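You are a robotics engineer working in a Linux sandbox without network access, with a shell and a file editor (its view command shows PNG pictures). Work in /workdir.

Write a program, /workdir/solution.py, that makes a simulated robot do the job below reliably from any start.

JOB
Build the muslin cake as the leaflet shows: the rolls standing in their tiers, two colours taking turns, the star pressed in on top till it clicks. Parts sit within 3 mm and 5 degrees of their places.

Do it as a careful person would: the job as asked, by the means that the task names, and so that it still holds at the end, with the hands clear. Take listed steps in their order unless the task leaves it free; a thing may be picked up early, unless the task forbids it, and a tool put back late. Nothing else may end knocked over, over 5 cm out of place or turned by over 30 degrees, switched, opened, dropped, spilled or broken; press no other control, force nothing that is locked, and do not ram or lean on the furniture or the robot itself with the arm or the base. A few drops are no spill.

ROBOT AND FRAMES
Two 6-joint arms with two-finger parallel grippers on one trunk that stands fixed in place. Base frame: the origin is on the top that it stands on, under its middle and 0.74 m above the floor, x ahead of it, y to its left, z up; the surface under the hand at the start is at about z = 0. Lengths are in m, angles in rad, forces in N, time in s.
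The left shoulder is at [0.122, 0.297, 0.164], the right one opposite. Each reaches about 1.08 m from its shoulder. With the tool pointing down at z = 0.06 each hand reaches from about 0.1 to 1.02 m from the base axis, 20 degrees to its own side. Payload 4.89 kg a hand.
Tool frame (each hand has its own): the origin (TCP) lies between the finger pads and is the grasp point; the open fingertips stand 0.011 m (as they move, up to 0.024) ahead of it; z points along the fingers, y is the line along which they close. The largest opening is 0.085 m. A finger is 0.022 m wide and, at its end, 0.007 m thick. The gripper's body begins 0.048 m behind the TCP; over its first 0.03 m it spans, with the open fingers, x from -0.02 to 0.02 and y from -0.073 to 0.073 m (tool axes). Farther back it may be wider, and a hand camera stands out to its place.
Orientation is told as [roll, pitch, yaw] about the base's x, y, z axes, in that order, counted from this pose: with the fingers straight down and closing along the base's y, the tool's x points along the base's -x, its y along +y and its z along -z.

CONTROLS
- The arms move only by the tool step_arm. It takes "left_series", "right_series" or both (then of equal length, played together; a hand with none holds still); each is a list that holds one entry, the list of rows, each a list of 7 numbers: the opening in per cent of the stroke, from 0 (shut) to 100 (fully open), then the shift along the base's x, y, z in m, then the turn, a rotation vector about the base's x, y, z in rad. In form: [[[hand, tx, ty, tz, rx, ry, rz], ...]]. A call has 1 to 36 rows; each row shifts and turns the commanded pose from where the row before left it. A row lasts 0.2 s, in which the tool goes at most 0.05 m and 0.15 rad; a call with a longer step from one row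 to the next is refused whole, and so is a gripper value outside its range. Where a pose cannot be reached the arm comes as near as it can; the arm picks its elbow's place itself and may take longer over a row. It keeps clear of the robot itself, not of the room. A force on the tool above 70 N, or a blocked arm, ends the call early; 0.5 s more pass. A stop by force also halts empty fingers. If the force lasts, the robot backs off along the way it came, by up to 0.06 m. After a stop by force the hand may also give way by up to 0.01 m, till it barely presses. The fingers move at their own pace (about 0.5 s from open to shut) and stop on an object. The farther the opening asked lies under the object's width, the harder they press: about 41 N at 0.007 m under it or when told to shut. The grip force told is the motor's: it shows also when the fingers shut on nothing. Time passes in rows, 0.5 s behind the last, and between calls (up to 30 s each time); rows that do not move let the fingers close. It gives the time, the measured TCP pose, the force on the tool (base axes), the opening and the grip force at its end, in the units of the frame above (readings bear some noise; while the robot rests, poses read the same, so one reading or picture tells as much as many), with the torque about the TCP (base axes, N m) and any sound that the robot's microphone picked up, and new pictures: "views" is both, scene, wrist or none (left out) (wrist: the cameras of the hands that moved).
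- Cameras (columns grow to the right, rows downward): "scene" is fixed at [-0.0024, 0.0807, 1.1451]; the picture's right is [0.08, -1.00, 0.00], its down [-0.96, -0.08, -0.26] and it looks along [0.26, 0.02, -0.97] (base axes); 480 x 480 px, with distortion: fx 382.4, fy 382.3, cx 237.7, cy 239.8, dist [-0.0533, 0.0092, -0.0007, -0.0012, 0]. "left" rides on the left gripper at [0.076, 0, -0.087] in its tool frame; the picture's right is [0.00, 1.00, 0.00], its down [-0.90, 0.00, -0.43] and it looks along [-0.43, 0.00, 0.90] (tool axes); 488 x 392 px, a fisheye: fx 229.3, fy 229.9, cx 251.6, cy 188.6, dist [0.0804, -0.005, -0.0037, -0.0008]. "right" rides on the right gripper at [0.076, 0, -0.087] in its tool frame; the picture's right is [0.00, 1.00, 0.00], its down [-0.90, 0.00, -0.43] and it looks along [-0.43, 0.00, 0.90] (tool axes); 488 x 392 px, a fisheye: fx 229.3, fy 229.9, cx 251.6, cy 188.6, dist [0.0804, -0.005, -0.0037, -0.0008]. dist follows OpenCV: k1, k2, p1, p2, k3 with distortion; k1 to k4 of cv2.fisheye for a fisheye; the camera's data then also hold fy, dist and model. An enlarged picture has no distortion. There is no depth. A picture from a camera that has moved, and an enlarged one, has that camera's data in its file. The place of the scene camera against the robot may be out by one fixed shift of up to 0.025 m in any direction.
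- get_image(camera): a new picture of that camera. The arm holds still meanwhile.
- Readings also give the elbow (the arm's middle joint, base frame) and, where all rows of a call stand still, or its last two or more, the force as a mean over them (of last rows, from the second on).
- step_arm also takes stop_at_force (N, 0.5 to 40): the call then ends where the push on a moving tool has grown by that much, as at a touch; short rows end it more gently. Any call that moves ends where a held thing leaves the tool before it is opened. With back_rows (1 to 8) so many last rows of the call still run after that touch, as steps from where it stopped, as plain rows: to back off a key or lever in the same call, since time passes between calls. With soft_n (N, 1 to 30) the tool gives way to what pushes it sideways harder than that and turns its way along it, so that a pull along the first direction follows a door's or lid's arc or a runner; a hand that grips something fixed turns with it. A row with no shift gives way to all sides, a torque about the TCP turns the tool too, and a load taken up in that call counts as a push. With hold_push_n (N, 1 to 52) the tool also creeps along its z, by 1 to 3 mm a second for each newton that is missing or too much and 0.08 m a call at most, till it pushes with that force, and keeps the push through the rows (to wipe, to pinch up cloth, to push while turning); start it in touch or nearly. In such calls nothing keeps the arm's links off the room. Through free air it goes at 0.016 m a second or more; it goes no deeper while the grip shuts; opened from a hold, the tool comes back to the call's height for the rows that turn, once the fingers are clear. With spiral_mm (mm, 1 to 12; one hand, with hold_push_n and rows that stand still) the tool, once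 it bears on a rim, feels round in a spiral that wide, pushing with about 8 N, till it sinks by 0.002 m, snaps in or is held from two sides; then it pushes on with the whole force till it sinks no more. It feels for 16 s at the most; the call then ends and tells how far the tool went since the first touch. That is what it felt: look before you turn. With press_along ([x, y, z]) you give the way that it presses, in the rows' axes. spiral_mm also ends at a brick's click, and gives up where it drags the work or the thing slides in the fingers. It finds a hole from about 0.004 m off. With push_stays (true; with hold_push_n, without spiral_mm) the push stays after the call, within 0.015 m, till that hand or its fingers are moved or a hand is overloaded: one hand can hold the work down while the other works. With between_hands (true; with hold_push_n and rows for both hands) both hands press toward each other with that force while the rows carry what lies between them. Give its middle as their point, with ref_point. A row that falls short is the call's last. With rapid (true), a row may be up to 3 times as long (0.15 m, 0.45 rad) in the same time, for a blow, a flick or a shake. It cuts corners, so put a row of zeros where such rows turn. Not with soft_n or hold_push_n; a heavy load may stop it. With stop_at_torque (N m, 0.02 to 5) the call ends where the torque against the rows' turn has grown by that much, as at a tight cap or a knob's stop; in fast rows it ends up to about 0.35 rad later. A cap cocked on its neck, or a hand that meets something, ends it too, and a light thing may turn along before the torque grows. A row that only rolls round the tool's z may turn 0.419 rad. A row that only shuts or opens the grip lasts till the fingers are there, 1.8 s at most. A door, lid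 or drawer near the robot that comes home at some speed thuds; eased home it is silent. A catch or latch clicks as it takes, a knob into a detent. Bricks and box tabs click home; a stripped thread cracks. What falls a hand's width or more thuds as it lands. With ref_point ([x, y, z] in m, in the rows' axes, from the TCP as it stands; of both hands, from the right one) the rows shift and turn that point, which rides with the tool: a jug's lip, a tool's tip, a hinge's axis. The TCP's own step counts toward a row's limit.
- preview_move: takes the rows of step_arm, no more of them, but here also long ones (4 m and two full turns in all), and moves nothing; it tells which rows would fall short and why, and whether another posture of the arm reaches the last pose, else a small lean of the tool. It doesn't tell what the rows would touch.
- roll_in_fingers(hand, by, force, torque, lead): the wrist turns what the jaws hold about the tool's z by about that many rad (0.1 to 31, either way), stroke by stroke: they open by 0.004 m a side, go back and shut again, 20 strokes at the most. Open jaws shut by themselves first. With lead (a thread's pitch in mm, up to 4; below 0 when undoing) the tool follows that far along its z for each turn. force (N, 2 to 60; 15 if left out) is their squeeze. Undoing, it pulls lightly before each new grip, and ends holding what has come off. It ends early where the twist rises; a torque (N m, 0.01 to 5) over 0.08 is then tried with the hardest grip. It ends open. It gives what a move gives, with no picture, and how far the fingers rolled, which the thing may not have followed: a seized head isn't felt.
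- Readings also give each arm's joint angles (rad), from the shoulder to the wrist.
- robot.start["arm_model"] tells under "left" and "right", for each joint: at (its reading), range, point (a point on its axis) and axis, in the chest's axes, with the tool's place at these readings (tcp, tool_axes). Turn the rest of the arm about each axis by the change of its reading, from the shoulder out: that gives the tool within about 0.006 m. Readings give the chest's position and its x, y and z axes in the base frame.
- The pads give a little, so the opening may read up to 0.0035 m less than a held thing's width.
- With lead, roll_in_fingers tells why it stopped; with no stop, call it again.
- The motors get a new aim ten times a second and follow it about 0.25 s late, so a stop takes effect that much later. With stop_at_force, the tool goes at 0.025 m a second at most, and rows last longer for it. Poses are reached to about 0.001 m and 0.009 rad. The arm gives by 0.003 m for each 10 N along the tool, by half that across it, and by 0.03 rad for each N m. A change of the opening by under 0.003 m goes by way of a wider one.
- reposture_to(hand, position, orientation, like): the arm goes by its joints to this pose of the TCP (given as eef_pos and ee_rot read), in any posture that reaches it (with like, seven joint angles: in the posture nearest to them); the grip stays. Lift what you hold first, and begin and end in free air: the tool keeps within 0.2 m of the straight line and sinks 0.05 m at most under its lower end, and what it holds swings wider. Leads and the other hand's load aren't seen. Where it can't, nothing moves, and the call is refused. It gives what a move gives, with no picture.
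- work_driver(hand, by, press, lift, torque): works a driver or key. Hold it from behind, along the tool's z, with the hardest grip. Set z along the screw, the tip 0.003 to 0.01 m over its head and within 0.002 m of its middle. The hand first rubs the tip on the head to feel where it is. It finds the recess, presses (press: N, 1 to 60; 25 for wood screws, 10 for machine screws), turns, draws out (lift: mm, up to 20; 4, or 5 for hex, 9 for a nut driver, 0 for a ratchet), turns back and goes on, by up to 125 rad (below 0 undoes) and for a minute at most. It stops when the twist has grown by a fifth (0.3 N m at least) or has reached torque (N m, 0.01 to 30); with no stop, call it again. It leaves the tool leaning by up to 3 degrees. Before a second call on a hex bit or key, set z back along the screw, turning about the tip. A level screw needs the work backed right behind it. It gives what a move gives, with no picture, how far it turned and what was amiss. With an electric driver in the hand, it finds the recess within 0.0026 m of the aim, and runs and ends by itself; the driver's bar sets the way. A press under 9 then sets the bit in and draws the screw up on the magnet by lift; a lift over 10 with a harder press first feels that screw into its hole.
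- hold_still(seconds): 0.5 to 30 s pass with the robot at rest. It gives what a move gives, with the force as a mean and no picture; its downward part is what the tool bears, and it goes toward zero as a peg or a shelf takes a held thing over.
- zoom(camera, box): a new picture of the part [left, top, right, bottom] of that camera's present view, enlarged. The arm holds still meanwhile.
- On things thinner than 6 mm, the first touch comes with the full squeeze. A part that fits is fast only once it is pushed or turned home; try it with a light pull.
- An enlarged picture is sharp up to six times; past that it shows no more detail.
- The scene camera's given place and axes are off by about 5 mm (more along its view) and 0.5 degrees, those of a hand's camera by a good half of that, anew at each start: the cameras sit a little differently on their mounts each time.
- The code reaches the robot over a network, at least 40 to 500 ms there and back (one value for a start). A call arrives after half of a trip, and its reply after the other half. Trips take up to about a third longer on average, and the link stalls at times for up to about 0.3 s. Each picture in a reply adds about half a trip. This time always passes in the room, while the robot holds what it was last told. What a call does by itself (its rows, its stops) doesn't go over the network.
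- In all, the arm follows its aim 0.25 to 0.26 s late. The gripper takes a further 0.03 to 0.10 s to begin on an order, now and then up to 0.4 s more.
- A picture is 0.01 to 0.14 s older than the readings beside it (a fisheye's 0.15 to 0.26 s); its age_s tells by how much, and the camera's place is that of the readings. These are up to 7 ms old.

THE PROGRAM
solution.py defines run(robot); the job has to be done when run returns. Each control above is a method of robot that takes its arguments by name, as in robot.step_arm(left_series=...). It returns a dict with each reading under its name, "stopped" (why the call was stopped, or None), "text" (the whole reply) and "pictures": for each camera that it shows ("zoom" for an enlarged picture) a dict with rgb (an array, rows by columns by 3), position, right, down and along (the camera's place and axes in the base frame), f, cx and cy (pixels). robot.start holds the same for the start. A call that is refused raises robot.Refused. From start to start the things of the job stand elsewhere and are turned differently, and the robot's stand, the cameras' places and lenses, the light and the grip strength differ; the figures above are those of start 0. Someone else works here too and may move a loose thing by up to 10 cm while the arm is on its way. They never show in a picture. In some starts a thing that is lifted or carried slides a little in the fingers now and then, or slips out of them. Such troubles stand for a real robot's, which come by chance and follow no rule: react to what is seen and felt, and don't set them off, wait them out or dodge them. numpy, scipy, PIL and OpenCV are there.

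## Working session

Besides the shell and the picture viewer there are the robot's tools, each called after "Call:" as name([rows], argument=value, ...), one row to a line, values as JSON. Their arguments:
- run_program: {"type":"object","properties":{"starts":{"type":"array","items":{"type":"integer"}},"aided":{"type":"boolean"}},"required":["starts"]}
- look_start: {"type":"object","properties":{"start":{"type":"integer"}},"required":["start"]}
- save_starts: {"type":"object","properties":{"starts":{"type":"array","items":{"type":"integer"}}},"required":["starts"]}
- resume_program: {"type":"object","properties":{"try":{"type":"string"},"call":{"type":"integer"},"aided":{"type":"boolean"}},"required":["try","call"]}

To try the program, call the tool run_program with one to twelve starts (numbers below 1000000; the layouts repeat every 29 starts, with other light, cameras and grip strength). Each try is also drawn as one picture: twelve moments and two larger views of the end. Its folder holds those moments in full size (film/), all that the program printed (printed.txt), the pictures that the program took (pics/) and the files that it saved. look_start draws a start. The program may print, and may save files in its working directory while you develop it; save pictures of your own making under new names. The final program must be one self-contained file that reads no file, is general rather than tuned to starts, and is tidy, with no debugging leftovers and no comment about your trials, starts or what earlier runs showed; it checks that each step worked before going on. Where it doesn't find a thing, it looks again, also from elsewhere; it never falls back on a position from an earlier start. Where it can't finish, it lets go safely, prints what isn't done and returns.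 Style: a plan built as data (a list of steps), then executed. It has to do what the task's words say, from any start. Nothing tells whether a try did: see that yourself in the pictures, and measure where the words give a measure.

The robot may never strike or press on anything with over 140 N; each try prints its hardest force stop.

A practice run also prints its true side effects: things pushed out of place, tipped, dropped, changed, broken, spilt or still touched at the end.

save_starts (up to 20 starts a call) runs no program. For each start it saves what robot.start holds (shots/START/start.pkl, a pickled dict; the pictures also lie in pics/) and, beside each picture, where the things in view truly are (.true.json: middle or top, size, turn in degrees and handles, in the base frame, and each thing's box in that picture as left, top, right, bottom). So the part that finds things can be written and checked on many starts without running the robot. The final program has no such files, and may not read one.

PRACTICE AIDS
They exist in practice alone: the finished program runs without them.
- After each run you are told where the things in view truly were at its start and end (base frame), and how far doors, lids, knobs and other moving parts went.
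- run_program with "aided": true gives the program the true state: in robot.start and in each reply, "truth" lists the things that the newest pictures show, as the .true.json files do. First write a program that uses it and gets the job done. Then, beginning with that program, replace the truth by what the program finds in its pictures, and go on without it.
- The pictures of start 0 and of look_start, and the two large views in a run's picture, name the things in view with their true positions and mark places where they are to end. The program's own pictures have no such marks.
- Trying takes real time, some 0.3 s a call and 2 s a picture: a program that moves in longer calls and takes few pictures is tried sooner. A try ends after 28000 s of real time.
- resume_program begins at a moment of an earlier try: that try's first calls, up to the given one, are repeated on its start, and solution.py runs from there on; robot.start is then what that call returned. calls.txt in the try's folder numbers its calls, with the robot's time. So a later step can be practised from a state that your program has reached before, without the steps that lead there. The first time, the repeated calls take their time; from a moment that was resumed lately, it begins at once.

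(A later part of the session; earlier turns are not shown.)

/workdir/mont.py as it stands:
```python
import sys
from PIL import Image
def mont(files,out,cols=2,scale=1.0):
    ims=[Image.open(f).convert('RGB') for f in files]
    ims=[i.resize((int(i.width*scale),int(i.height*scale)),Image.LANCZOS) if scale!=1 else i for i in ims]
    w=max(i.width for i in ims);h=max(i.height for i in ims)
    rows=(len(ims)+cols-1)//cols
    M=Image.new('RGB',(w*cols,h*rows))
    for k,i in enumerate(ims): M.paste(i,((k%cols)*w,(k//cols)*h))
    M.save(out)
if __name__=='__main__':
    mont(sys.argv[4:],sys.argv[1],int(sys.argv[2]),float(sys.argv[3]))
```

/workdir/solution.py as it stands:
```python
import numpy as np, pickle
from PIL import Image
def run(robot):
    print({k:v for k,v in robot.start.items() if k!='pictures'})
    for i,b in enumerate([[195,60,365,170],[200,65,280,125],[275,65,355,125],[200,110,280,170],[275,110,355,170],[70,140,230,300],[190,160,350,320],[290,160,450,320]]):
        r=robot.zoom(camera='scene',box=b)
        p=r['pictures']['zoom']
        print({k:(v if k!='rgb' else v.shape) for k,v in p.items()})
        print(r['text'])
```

View /workdir/pics/m1.png

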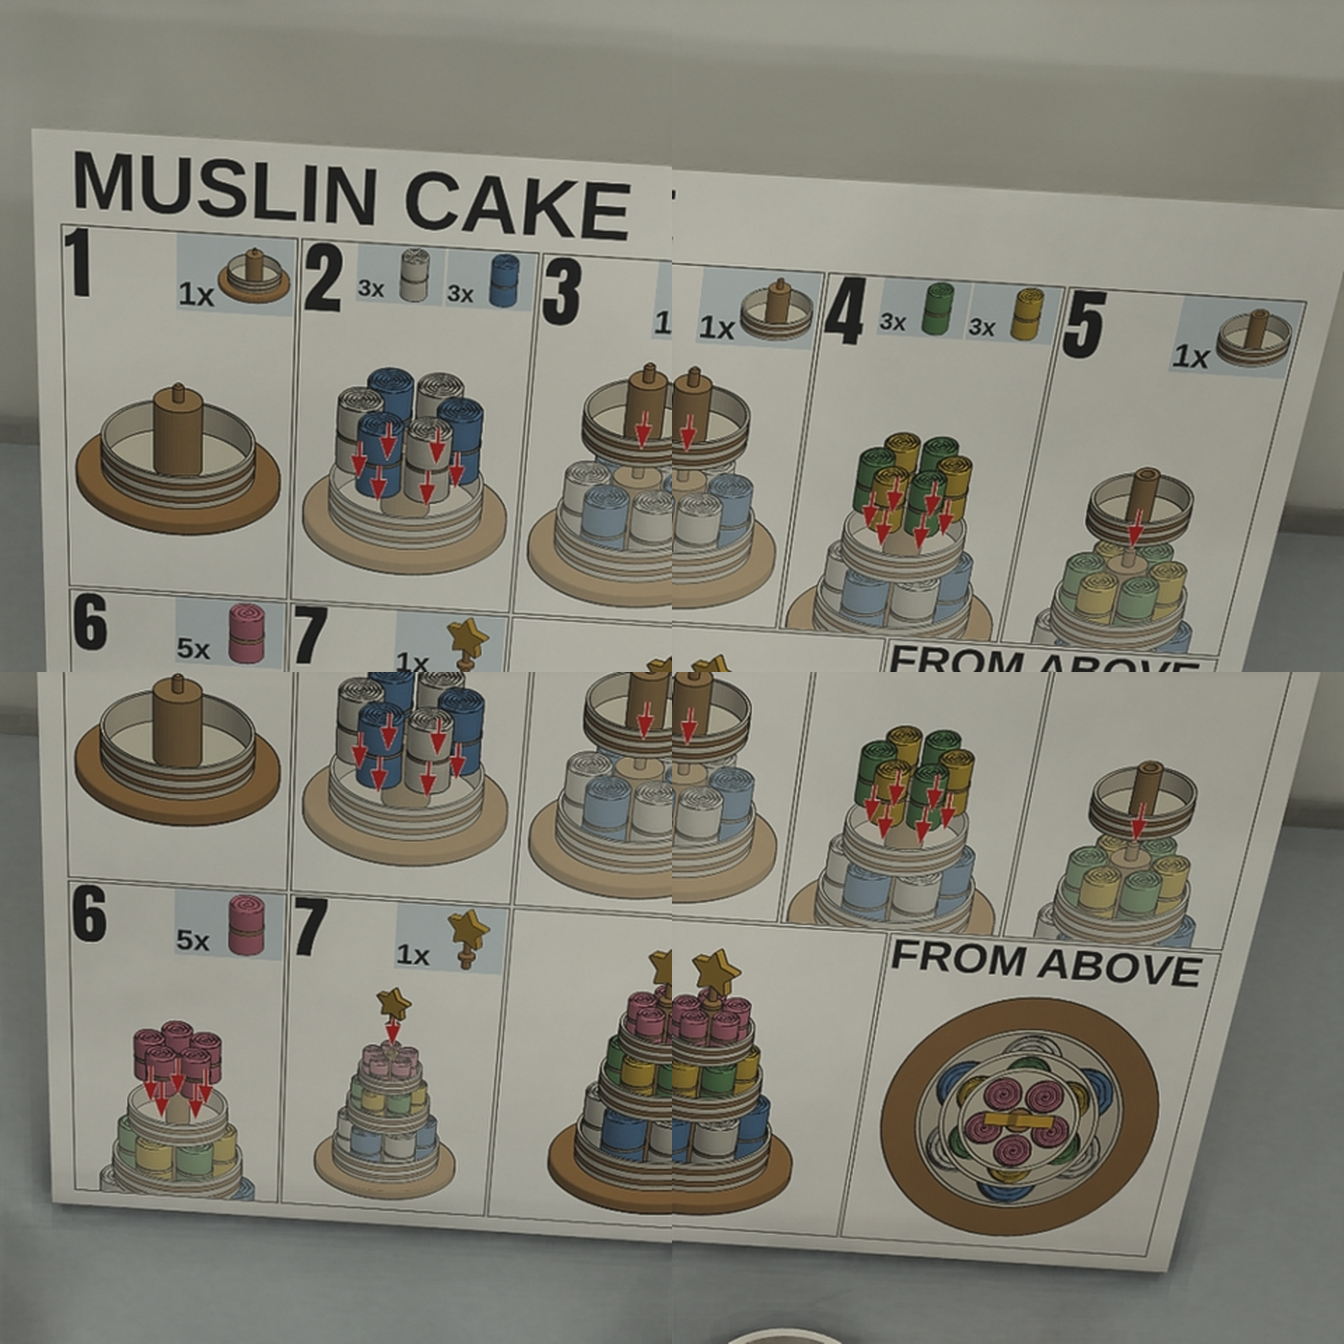

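View /workdir/pics/m2.png

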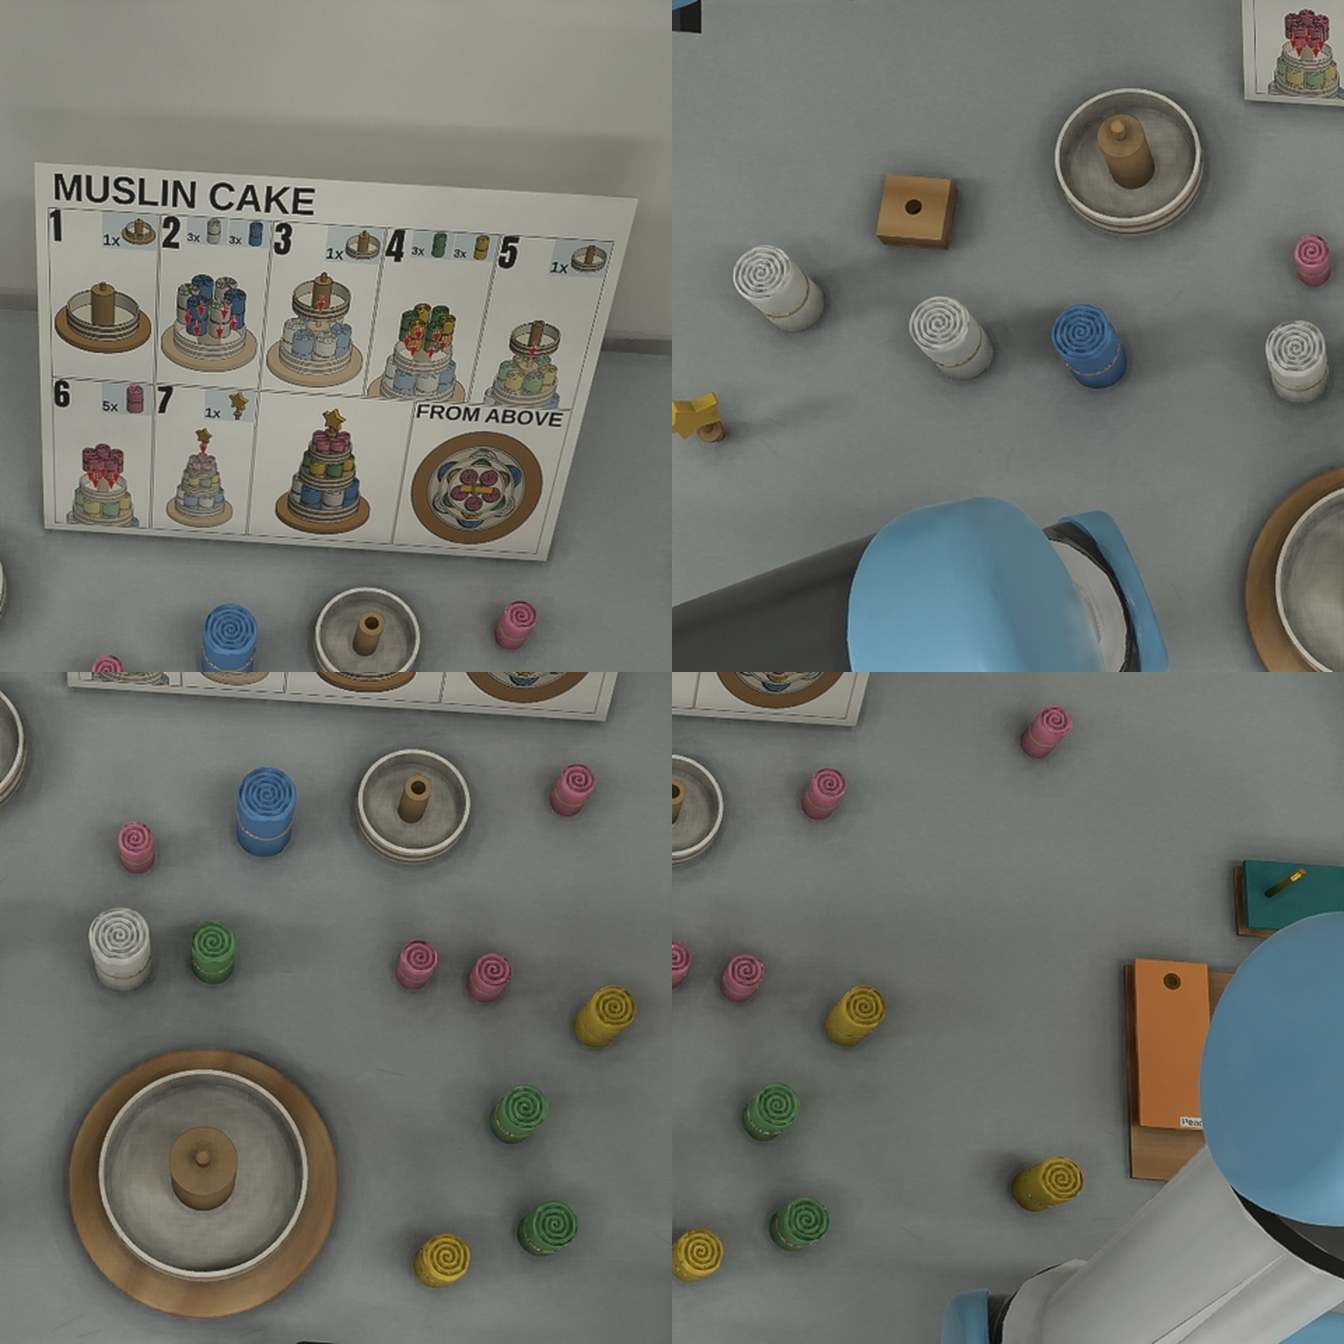

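```bash
cd /workdir; python3 mont.py pics/m1.png 3 1.0 shots/{0,1,2,3,4,5,6,7,8}/pics/000_scene.png; python3 mont.py pics/m2.png 3 1.0 shots/{9,10,11,12,13,14,15,16,17}/pics/000_scene.png; python3 - <<'E'
import json,pickle
for s in range(20):
    d=pickle.load(open(f'shots/{s}/start.pkl','rb'))
    t=json.load(open(f'shots/{s}/pics/000_scene.true.json'))['things']
    from collections import Counter
    print(s,d['left_eef_pos'],d['right_eef_pos'],d['chest position'],d['pictures']['scene']['position'])
    sz={x['name']:x['size'] for x in t}
    print('   ',[(k,v,sz[k]) for k,v in Counter(x['name'] for x in t).items()], t[0]['centre'],t[0]['yaw'])
E
```

```text
0 [0.4787, 0.4803, 0.3074] [0.6535, -0.2823, 0.2721] [-0.0, 0.0001, 0.1639] [-0.0024  0.0807  1.1451]
    [('cake board', 1, [0.192, 0.192, 0.118]), ('rolled muslin', 6, [0.044, 0.044, 0.075]), ('wide cake tier', 1, [0.111, 0.111, 0.08]), ('rolled face cloth', 6, [0.033, 0.033, 0.058]), ('narrow cake tier', 1, [0.084, 0.084, 0.05]), ('rolled sock', 1, [0.027, 0.027, 0.044])] [0.186, 0.093, 0.059] -16.0
1 [0.2076, 0.9167, 0.3446] [0.4737, 0.0289, 0.2962] [-0.0, 0.0001, 0.1641] [-0.0986  0.0577  0.8258]
    [('cake board', 1, [0.192, 0.192, 0.118]), ('rolled muslin', 6, [0.044, 0.044, 0.075]), ('wide cake tier', 1, [0.111, 0.111, 0.08]), ('rolled face cloth', 6, [0.033, 0.033, 0.058]), ('narrow cake tier', 1, [0.084, 0.084, 0.05]), ('rolled sock', 1, [0.027, 0.027, 0.044])] [0.407, 0.482, 0.059] 177.0
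2 [0.5249, 0.1979, 0.3061] [0.5241, -0.2004, 0.3469] [-0.0, -0.0001, 0.1639] [0.0891 0.1564 1.0988]
    [('cake board', 1, [0.192, 0.192, 0.118]), ('rolled muslin', 6, [0.044, 0.044, 0.075]), ('wide cake tier', 1, [0.111, 0.111, 0.08]), ('rolled face cloth', 6, [0.033, 0.033, 0.058]), ('narrow cake tier', 1, [0.084, 0.084, 0.05]), ('rolled sock', 1, [0.027, 0.027, 0.044])] [0.32, -0.03, 0.059] -90.0
3 [0.3313, 0.3401, 0.338] [0.561, 0.0068, 0.3069] [0.0002, -0.0, 0.164] [-0.0979  0.0843  1.4159]
    [('cake board', 1, [0.192, 0.192, 0.118]), ('rolled muslin', 6, [0.044, 0.044, 0.075]), ('wide cake tier', 1, [0.111, 0.111, 0.08]), ('rolled face cloth', 6, [0.033, 0.033, 0.058]), ('narrow cake tier', 1, [0.084, 0.084, 0.05]), ('rolled sock', 1, [0.027, 0.027, 0.044])] [0.32, 0.07, 0.059] -90.0
4 [0.4741, -0.0255, 0.2819] [0.4371, -0.432, 0.3014] [-0.0001, 0.0002, 0.164] [-0.0222 -0.0129  1.1624]
    [('cake board', 1, [0.192, 0.192, 0.118]), ('rolled muslin', 6, [0.044, 0.044, 0.075]), ('wide cake tier', 1, [0.111, 0.111, 0.08]), ('rolled face cloth', 6, [0.033, 0.033, 0.058]), ('narrow cake tier', 1, [0.084, 0.084, 0.05]), ('rolled sock', 1, [0.027, 0.027, 0.044])] [0.284, -0.05, 0.059] -88.0
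5 [0.5597, 0.0405, 0.2823] [0.5658, -0.3612, 0.2612] [-0.0, -0.0, 0.1642] [ 0.0845 -0.1923  1.1239]
    [('cake board', 1, [0.192, 0.192, 0.118]), ('rolled muslin', 6, [0.044, 0.044, 0.075]), ('wide cake tier', 1, [0.111, 0.111, 0.08]), ('rolled face cloth', 5, [0.033, 0.033, 0.058]), ('narrow cake tier', 1, [0.084, 0.084, 0.05]), ('rolled sock', 2, [0.027, 0.027, 0.044])] [0.174, -0.105, 0.059] 92.0
6 [0.4889, 0.4271, 0.2613] [0.4747, 0.0125, 0.2714] [0.0002, -0.0001, 0.164] [-0.1165  0.0014  1.1705]
    [('cake board', 1, [0.192, 0.192, 0.118]), ('rolled muslin', 6, [0.044, 0.044, 0.075]), ('wide cake tier', 1, [0.111, 0.111, 0.08]), ('rolled face cloth', 6, [0.033, 0.033, 0.058]), ('narrow cake tier', 1, [0.084, 0.084, 0.05]), ('rolled sock', 1, [0.027, 0.027, 0.044])] [0.326, 0.097, 0.059] -97.0
7 [0.6017, 0.1201, 0.2818] [0.6084, -0.3725, 0.3072] [-0.0, 0.0001, 0.1637] [-0.3959 -1.4417  0.7176]
    [('cake board', 1, [0.192, 0.192, 0.118]), ('rolled muslin', 6, [0.044, 0.044, 0.075]), ('wide cake tier', 1, [0.111, 0.111, 0.08]), ('rolled face cloth', 6, [0.033, 0.033, 0.058]), ('narrow cake tier', 1, [0.084, 0.084, 0.05]), ('rolled sock', 1, [0.027, 0.027, 0.044])] [0.266, 0.0, 0.059] 5.0
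8 [0.4976, 0.2598, 0.3035] [0.5895, -0.2139, 0.3015] [-0.0001, 0.0001, 0.1641] [-0.0131  0.1054  1.1273]
    [('cake board', 1, [0.192, 0.192, 0.118]), ('rolled muslin', 6, [0.044, 0.044, 0.075]), ('wide cake tier', 1, [0.111, 0.111, 0.08]), ('rolled face cloth', 6, [0.033, 0.033, 0.058]), ('narrow cake tier', 1, [0.084, 0.084, 0.05]), ('rolled sock', 1, [0.027, 0.027, 0.044])] [0.252, 0.004, 0.059] -95.0
9 [0.2766, 0.3855, 0.2968] [0.4676, 0.0824, 0.3092] [-0.0001, -0.0001, 0.1639] [-0.053   0.5207  1.4979]
    [('cake board', 1, [0.192, 0.192, 0.118]), ('rolled muslin', 6, [0.044, 0.044, 0.075]), ('wide cake tier', 1, [0.111, 0.111, 0.08]), ('rolled face cloth', 6, [0.033, 0.033, 0.058]), ('narrow cake tier', 1, [0.084, 0.084, 0.05]), ('rolled sock', 1, [0.027, 0.027, 0.044])] [0.327, 0.387, 0.059] -95.0
10 [0.637, 0.342, 0.2898] [0.6533, -0.2821, 0.2721] [-0.0003, 0.0, 0.1638] [0.0132 0.8295 0.5511]
    [('cake board', 1, [0.192, 0.192, 0.118]), ('rolled muslin', 6, [0.044, 0.044, 0.075]), ('wide cake tier', 1, [0.111, 0.111, 0.08]), ('rolled face cloth', 5, [0.033, 0.033, 0.058]), ('narrow cake tier', 1, [0.084, 0.084, 0.05]), ('rolled sock', 2, [0.027, 0.027, 0.044])] [0.229, 0.075, 0.059] -69.0
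11 [0.5323, 0.1771, 0.333] [0.5403, -0.2541, 0.2562] [0.0002, -0.0001, 0.164] [0.1017 0.315  1.0517]
    [('cake board', 1, [0.192, 0.192, 0.118]), ('rolled muslin', 6, [0.044, 0.044, 0.075]), ('wide cake tier', 1, [0.111, 0.111, 0.08]), ('rolled face cloth', 6, [0.033, 0.033, 0.058]), ('narrow cake tier', 1, [0.084, 0.084, 0.05]), ('rolled sock', 1, [0.027, 0.027, 0.044])] [0.32, 0.02, 0.059] -90.0
12 [0.4639, 0.1004, 0.3561] [0.4709, -0.3643, 0.3471] [-0.0003, -0.0001, 0.164] [0.1099 0.8657 0.4472]
    [('cake board', 1, [0.192, 0.192, 0.118]), ('rolled muslin', 6, [0.044, 0.044, 0.075]), ('wide cake tier', 1, [0.111, 0.111, 0.08]), ('rolled face cloth', 6, [0.033, 0.033, 0.058]), ('narrow cake tier', 1, [0.084, 0.084, 0.05]), ('rolled sock', 1, [0.027, 0.027, 0.044])] [0.422, -0.067, 0.059] 96.0
13 [0.4421, 0.4699, 0.2743] [0.4747, 0.0107, 0.2835] [-0.0001, 0.0, 0.1641] [0.0734 0.3158 1.1119]
    [('cake board', 1, [0.192, 0.192, 0.118]), ('rolled muslin', 6, [0.044, 0.044, 0.075]), ('wide cake tier', 1, [0.111, 0.111, 0.08]), ('rolled face cloth', 6, [0.033, 0.033, 0.058]), ('narrow cake tier', 1, [0.084, 0.084, 0.05]), ('rolled sock', 1, [0.027, 0.027, 0.044])] [0.256, 0.086, 0.059] 96.0
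14 [0.5425, 0.1436, 0.3166] [0.6443, -0.4292, 0.2622] [-0.0001, 0.0, 0.1639] [0.0195 0.165  1.0602]
    [('cake board', 1, [0.192, 0.192, 0.118]), ('rolled muslin', 6, [0.044, 0.044, 0.075]), ('wide cake tier', 1, [0.111, 0.111, 0.08]), ('rolled face cloth', 6, [0.033, 0.033, 0.058]), ('narrow cake tier', 1, [0.084, 0.084, 0.05]), ('rolled sock', 1, [0.027, 0.027, 0.044])] [0.27, -0.136, 0.059] 79.0
15 [0.55, 0.1109, 0.2984] [0.5315, -0.3641, 0.2742] [-0.0, -0.0001, 0.1639] [0.0631 0.0473 1.135 ]
    [('cake board', 1, [0.192, 0.192, 0.118]), ('rolled muslin', 6, [0.044, 0.044, 0.075]), ('wide cake tier', 1, [0.111, 0.111, 0.08]), ('rolled face cloth', 6, [0.033, 0.033, 0.058]), ('narrow cake tier', 1, [0.084, 0.084, 0.05]), ('rolled sock', 1, [0.027, 0.027, 0.044])] [0.32, -0.03, 0.059] -90.0
16 [0.3847, -0.0552, 0.3369] [0.4727, -0.5358, 0.3003] [-0.0002, -0.0, 0.1638] [ 0.0803 -0.3278  1.0784]
    [('cake board', 1, [0.192, 0.192, 0.118]), ('rolled muslin', 6, [0.044, 0.044, 0.075]), ('wide cake tier', 1, [0.111, 0.111, 0.08]), ('rolled face cloth', 6, [0.033, 0.033, 0.058]), ('narrow cake tier', 1, [0.084, 0.084, 0.05]), ('rolled sock', 1, [0.027, 0.027, 0.044])] [0.176, -0.19, 0.059] -155.0
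17 [0.5964, 0.2648, 0.2713] [0.6085, -0.3359, 0.2998] [0.0, -0.0001, 0.164] [0.1124 0.2018 1.0969]
    [('cake board', 1, [0.192, 0.192, 0.118]), ('rolled muslin', 5, [0.044, 0.044, 0.075]), ('wide cake tier', 1, [0.111, 0.111, 0.08]), ('rolled face cloth', 6, [0.033, 0.033, 0.058]), ('narrow cake tier', 1, [0.084, 0.084, 0.05]), ('rolled sock', 2, [0.027, 0.027, 0.044])] [0.32, -0.03, 0.059] -90.0
18 [0.3498, 0.8991, 0.2706] [0.4721, 0.0484, 0.2787] [-0.0, -0.0002, 0.1639] [-0.0524  0.4054  1.4709]
    [('cake board', 1, [0.192, 0.192, 0.118]), ('rolled muslin', 6, [0.044, 0.044, 0.075]), ('wide cake tier', 1, [0.111, 0.111, 0.08]), ('rolled face cloth', 6, [0.033, 0.033, 0.058]), ('narrow cake tier', 1, [0.084, 0.084, 0.05]), ('rolled sock', 1, [0.027, 0.027, 0.044])] [0.318, 0.607, 0.059] -88.0
19 [0.5133, 0.4165, 0.2976] [0.5588, -0.0497, 0.3259] [-0.0001, -0.0001, 0.164] [0.0586 0.0023 1.1696]
    [('cake board', 1, [0.192, 0.192, 0.118]), ('rolled muslin', 6, [0.044, 0.044, 0.075]), ('wide cake tier', 1, [0.111, 0.111, 0.08]), ('rolled face cloth', 6, [0.033, 0.033, 0.058]), ('narrow cake tier', 1, [0.084, 0.084, 0.05]), ('rolled sock', 1, [0.027, 0.027, 0.044])] [0.32, 0.104, 0.059] -90.0
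```

View /workdir/pics/m1.png

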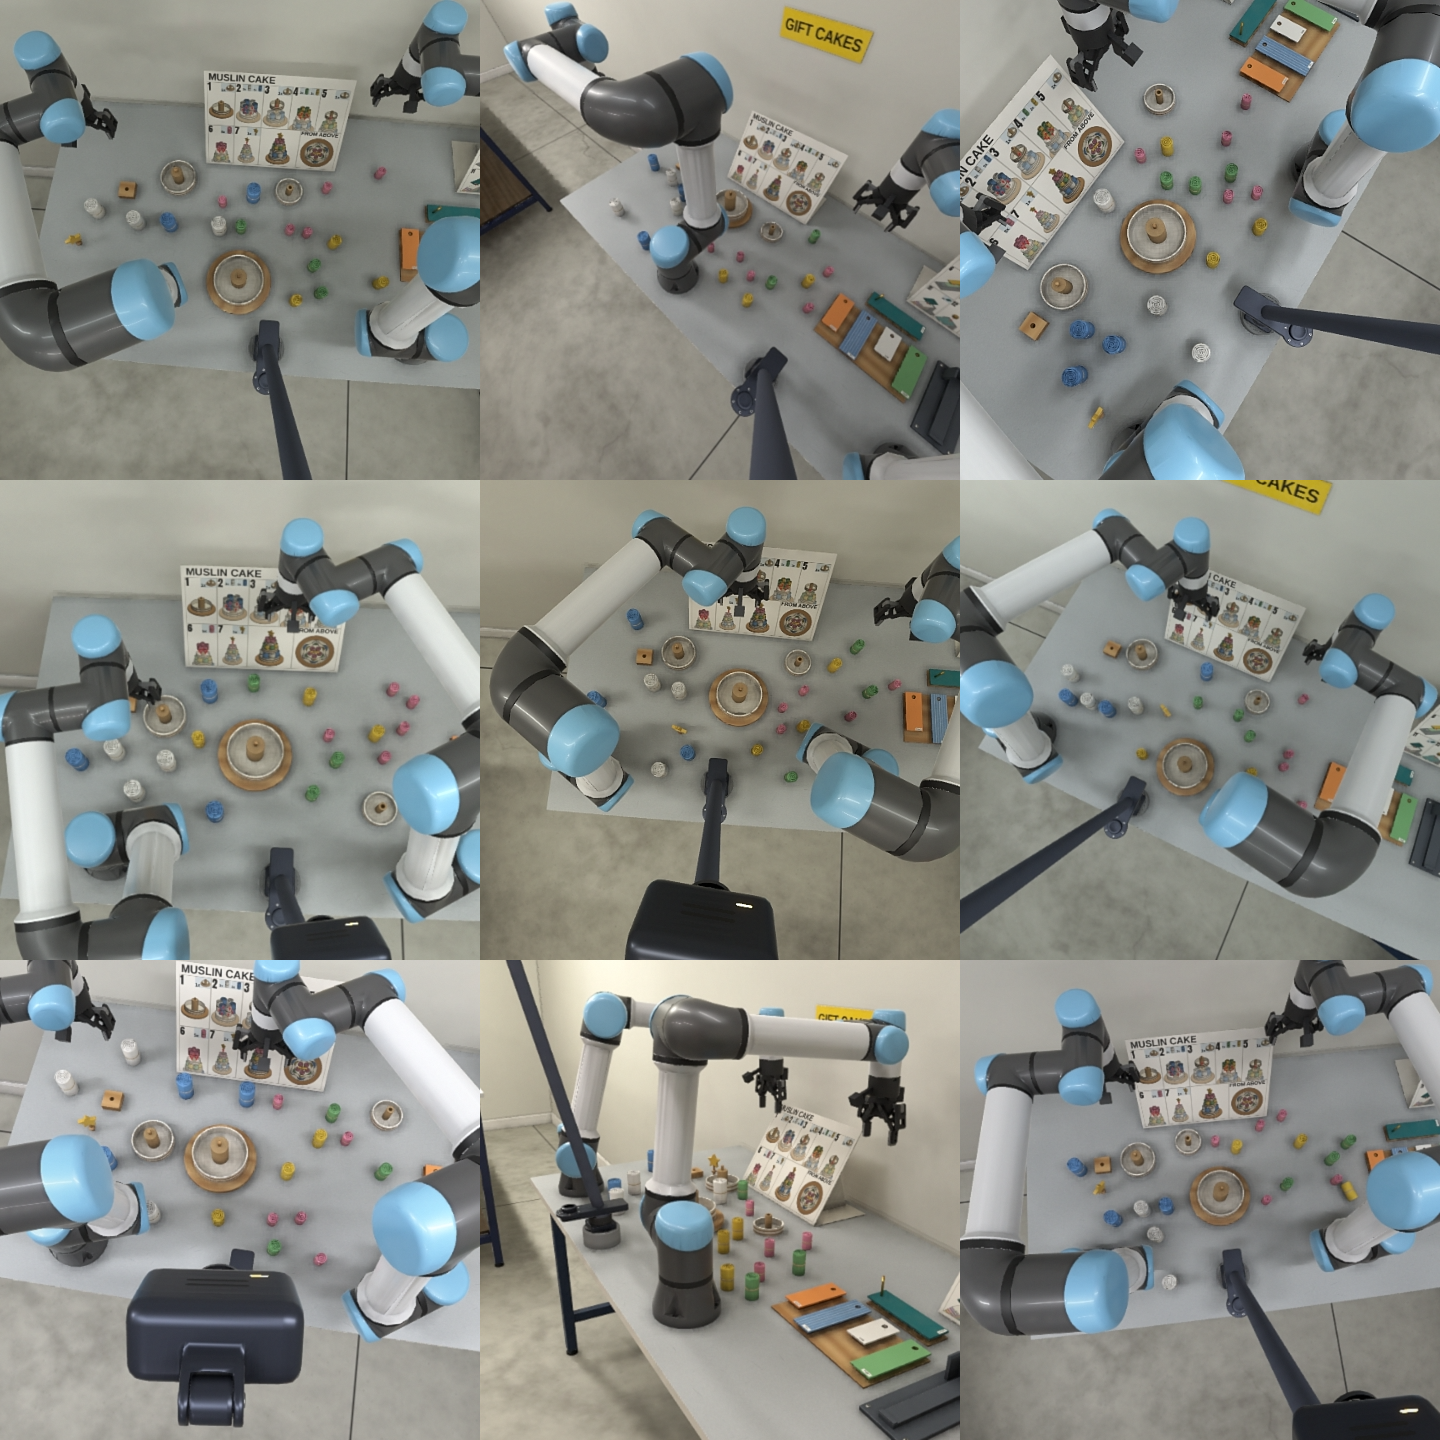

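View /workdir/pics/m2.png

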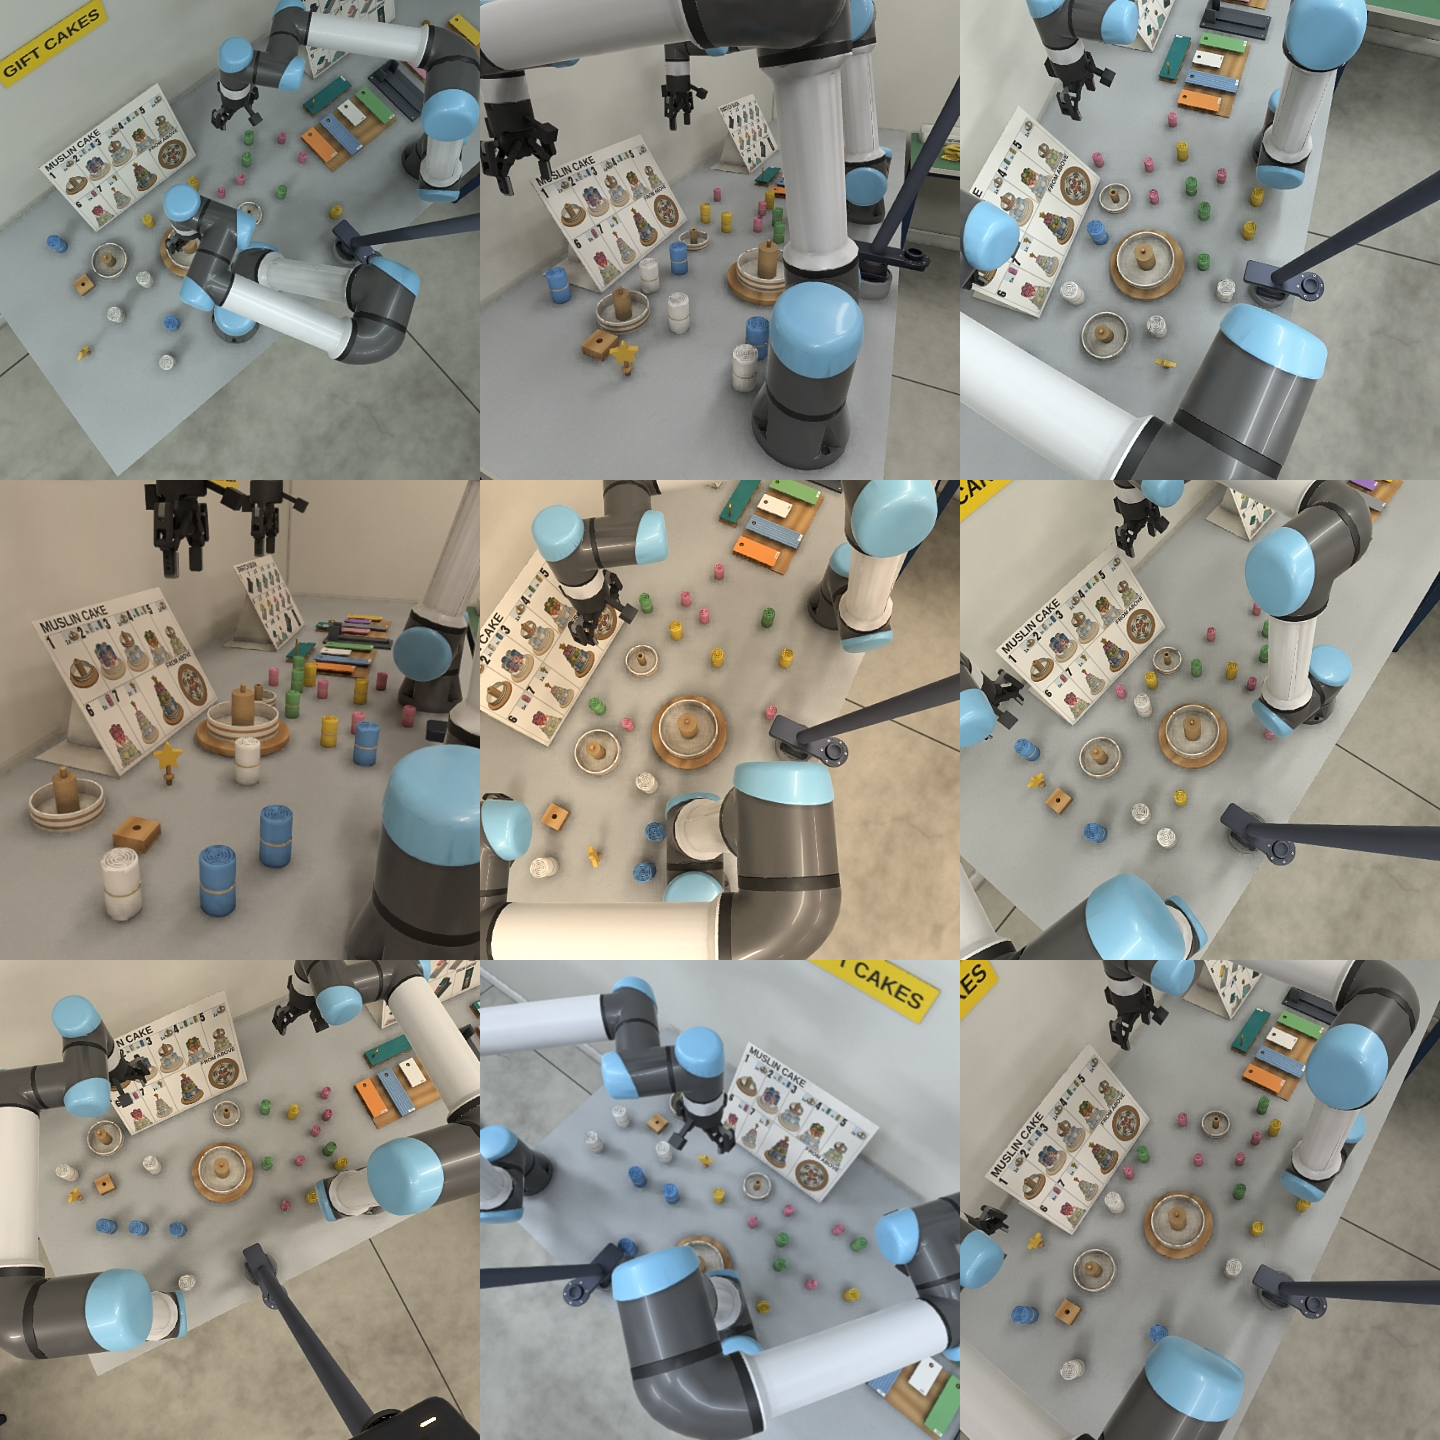

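```bash
cd /workdir; cat > lay.py <<'E'
import json,pickle,numpy as np,cv2
def truth(s):
    out={}
    for c in ('scene','left','right'):
        for x in json.load(open(f'/workdir/shots/{s}/pics/000_{c}.true.json'))['things']:
            out[(x['name'],tuple(x['centre']))]=x
    return list(out.values())
if __name__=='__main__':
    S=190
    M=np.full((4*230,5*400,3),255,np.uint8)
    names={}
    for s in range(20):
        d=pickle.load(open(f'shots/{s}/start.pkl','rb'))
        T=truth(s)
        ox,oy=(s%5)*400+230,(s//5)*230+190
        P=lambda p:(int(ox-p[1]*S),int(oy-p[0]*S))
        cv2.putText(M,str(s),(ox-220,oy-160),0,0.7,(0,0,0),2)
        B={}
        for a in('left','right'):
            b=d['arm_model'][a]['point'][0];B[a]=np.array(b[:2]);cv2.circle(M,P(b),int(.075*S),(0,0,0),1)
            cv2.drawMarker(M,P(d[a+'_eef_pos']),(0,0,255),0,8)
        cv2.circle(M,P((0,0)),8,(0,0,0),-1)
        mind=[];gap=[]
        for x in T:
            names.setdefault(x['name'],x['size'])
            col={'rolled muslin':(255,100,0),'rolled face cloth':(0,160,0),'rolled sock':(200,0,255)}.get(x['name'],(0,100,160))
            cv2.circle(M,P(x['centre']),int(x['size'][0]/2*S),col,-1)
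            if x['tilt']>2: print('TILT',s,x)
            c=np.array(x['centre'][:2])
            mind.append(min(np.linalg.norm(c-B[a]) for a in B))
            for y in T:
                if y is not x and 'roll' in x['name']: gap.append(np.linalg.norm(c-y['centre'][:2])-x['size'][0]/2-y['size'][0]/2)
        print(s,len(T),B['left'],B['right'],'closest to base',np.round(sorted(mind)[:3],3),'gap',np.round(sorted(gap)[:4],3),'pole',round(min(np.linalg.norm(x['centre'][:2]) for x in T if 'roll' in x['name']),3))
    print(names)
    cv2.imwrite('pics/lay.png',M)
E
python3 lay.py
```

```text
0 16 [0.06 0.42] [ 0.06 -0.42] closest to base [0.112 0.179 0.283] gap [0.028 0.028 0.044 0.044] pole 0.161
1 16 [0.06 0.42] [ 0.06 -0.42] closest to base [0.163 0.179 0.219] gap [0.038 0.038 0.038 0.041] pole 0.227
2 16 [0.06 0.42] [ 0.06 -0.42] closest to base [0.242 0.243 0.243] gap [0.031 0.04  0.041 0.041] pole 0.172
3 16 [0.06 0.42] [ 0.06 -0.42] closest to base [0.153 0.215 0.242] gap [0.038 0.043 0.044 0.044] pole 0.229
4 16 [0.06 0.42] [ 0.06 -0.42] closest to base [0.177 0.194 0.213] gap [0.044 0.047 0.047 0.056] pole 0.13
5 16 [0.06 0.42] [ 0.06 -0.42] closest to base [0.168 0.213 0.222] gap [0.02  0.02  0.024 0.024] pole 0.155
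6 16 [0.06 0.42] [ 0.06 -0.42] closest to base [0.194 0.211 0.301] gap [0.046 0.046 0.05  0.05 ] pole 0.127
7 16 [0.06 0.42] [ 0.06 -0.42] closest to base [0.129 0.152 0.175] gap [0.037 0.037 0.041 0.041] pole 0.2
TILT 8 {'name': 'rolled face cloth', 'centre': [0.216, -0.412, 0.016], 'size': [0.033, 0.033, 0.058], 'yaw': 107.0, 'tilt': 90, 'foot_top_z': [-0.007, 0.039], 'box': [109, -83, 153, -49]}
8 16 [0.06 0.42] [ 0.06 -0.42] closest to base [0.156 0.173 0.222] gap [0.031 0.031 0.047 0.047] pole 0.187
9 16 [0.06 0.42] [ 0.06 -0.42] closest to base [0.149 0.195 0.241] gap [0.047 0.047 0.048 0.05 ] pole 0.122
10 16 [0.06 0.42] [ 0.06 -0.42] closest to base [0.114 0.161 0.301] gap [0.031 0.031 0.032 0.032] pole 0.292
11 16 [0.06 0.42] [ 0.06 -0.42] closest to base [0.185 0.282 0.288] gap [0.032 0.033 0.049 0.051] pole 0.116
12 16 [0.06 0.42] [ 0.06 -0.42] closest to base [0.173 0.229 0.231] gap [0.031 0.031 0.041 0.041] pole 0.178
13 16 [0.06 0.42] [ 0.06 -0.42] closest to base [0.131 0.17  0.198] gap [0.04  0.04  0.045 0.048] pole 0.231
14 16 [0.06 0.42] [ 0.06 -0.42] closest to base [0.145 0.186 0.238] gap [0.028 0.036 0.041 0.046] pole 0.192
15 16 [0.06 0.42] [ 0.06 -0.42] closest to base [0.126 0.183 0.191] gap [0.026 0.026 0.03  0.054] pole 0.207
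16 16 [0.06 0.42] [ 0.06 -0.42] closest to base [0.148 0.23  0.258] gap [0.041 0.041 0.064 0.064] pole 0.091
17 16 [0.06 0.42] [ 0.06 -0.42] closest to base [0.159 0.17  0.198] gap [0.034 0.034 0.038 0.038] pole 0.131
18 16 [0.06 0.42] [ 0.06 -0.42] closest to base [0.178 0.2   0.251] gap [0.022 0.022 0.03  0.031] pole 0.261
19 16 [0.06 0.42] [ 0.06 -0.42] closest to base [0.143 0.176 0.21 ] gap [0.004 0.004 0.037 0.037] pole 0.159
{'cake board': [0.192, 0.192, 0.118], 'rolled muslin': [0.044, 0.044, 0.075], 'wide cake tier': [0.111, 0.111, 0.08], 'rolled face cloth': [0.033, 0.033, 0.058], 'narrow cake tier': [0.084, 0.084, 0.05], 'rolled sock': [0.027, 0.027, 0.044]}
```

View /workdir/pics/lay.png

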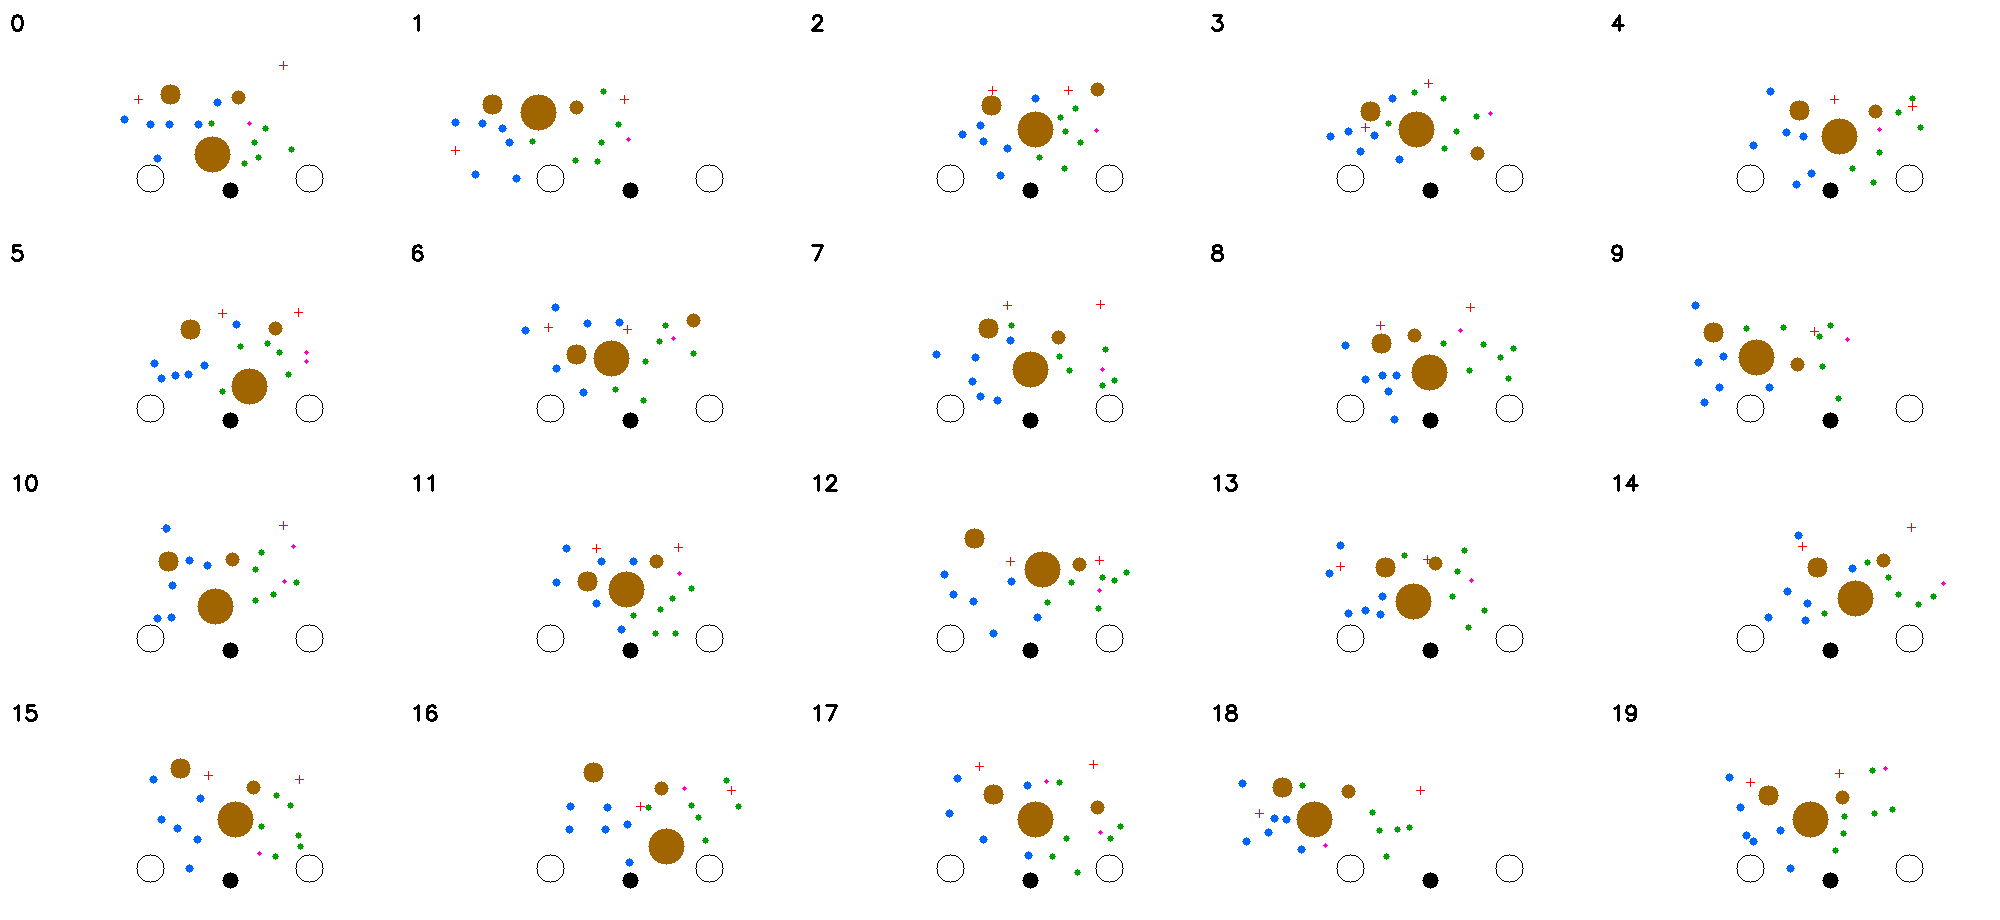

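```bash
cd /workdir
cat > explib.py <<'E'
import numpy as np, pickle
from scipy.spatial.transform import Rotation as Rot
R0=np.diag([-1.,1,-1])
def pose(r,a): return np.array(r[a+'_eef_pos']),Rot.from_euler('xyz',r[a+'_ee_rot']).as_matrix()@R0
def ori(yaw,tilt=0): return Rot.from_euler('z',yaw).as_matrix()@Rot.from_euler('y',tilt).as_matrix()@R0
class X:
    def __init__(s,robot): s.r=robot; s.last=robot.start; s.g={'left':100,'right':100}
    def rows(s,a,p,R,step=.04,g=None,n=None):
        p0,Ra=pose(s.last,a); d=np.array(p)-p0; w=Rot.from_matrix(R@Ra.T).as_rotvec()
        if g is not None: s.g[a]=g
        n=n or int(max(1,np.ceil(np.linalg.norm(d)/step),np.ceil(np.linalg.norm(w)/.14)))
        return [[s.g[a],*(d/n),*(w/n)]]*n
    def go(s,a,p,R,step=.04,g=None,quiet=False,**k):
        rows=[[float(v) for v in r] for r in s.rows(a,p,R,step,g)]
        for i in range(0,len(rows),36):
            s.last=s.r.step_arm(**{a+'_series':[rows[i:i+36]]},**k)
        p1,R1=pose(s.last,a)
        if not quiet: print('go',a,np.round(p,4),'err mm',np.round((p1-p)*1e3,1),'rot',np.round(Rot.from_matrix(R1@R.T).as_rotvec(),3),'F',s.last[a+'_force'],'w',s.last[a+'_width'],s.last[a+'_grip_force'],'t',s.last['clock'],s.last['stopped'])
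        return s.last
    def grip(s,a,g):
        s.g[a]=g; s.last=s.r.step_arm(**{a+'_series':[[[g,0,0,0,0,0,0]]]})
        print('grip',a,g,s.last[a+'_width'],s.last[a+'_grip_force'],s.last[a+'_force'],s.last['clock']); return s.last
def proj(c,P):
    P=np.atleast_2d(P)-c['position']; x,y,z=P@c['right'],P@c['down'],P@c['along']
    if c.get('model')=='fisheye':
        r=np.hypot(x,y)+1e-12; t=np.arctan2(r,z); k=c['dist']; td=t*(1+k[0]*t**2+k[1]*t**4+k[2]*t**6+k[3]*t**8)
        return np.c_[c['cx']+c['f']*td*x/r,c['cy']+c['fy']*td*y/r]
    return np.c_[c['cx']+c['f']*x/z,c['cy']+c['f']*y/z]
E
cat explib.py > solution.py; cat >> solution.py <<'E'
def run(robot):
    x=X(robot); a='left'
    print([m for m in dir(robot) if not m.startswith('_')])
    def look(P,half):
        c=robot.get_image(camera=a)['pictures'][a]
        u,v=proj(c,np.array(P))[0]; h=half/np.linalg.norm(np.array(P)-c['position'])*229
        r=robot.zoom(camera=a,box=[int(u-h),int(v-h),int(u+h),int(v+h)]); print(r['text'],r.keys())
    r=robot.preview_move(left_series=[[[100,-.3,0,0,0,0,0],[100,-.1,0,-.25,0,0,0],[100,-.1,0,0,0,0,0],[100,-.1,0,0,0,0,0]]]); print(r)
    r=robot.preview_move(left_series=[[[100,-.1,0,0,0,0,0]]]); print(r)
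    B=np.array([.32,-.03,0])
    r=x.go(a,[.36,-.03,.22],ori(0),views='wrist'); print(r['text'],r.keys())
    look(B+[0,0,.04],.11)
    x.go(a,[.36,-.03,.22],ori(0))
    x.go(a,[.36,-.03,.22],ori(0))
    x.go(a,[.28,-.03,.17],ori(0)); look(B+[0,0,.05],.11)
    x.go(a,[.32,.02,.17],ori(-np.pi/2)); look(B+[0,0,.05],.11)
    x.go(a,[.32,.10,.17],ori(-np.pi/2,-.6)); look(B+[0,0,.05],.11)
    x.go(a,[.32,.10,.25],ori(0));
    x.go(a,[.40,-.10,.25],ori(0,-.5),views='wrist');
    for bx in ([180,40,420,240],[150,60,300,200],[100,40,250,200]): robot.zoom(camera=a,box=bx)
    x.go(a,[.40,.0,.3],ori(0))
    x.go(a,[.30,.0,.3],ori(0,.7),views='both')
E
```

```text
(no output)
```

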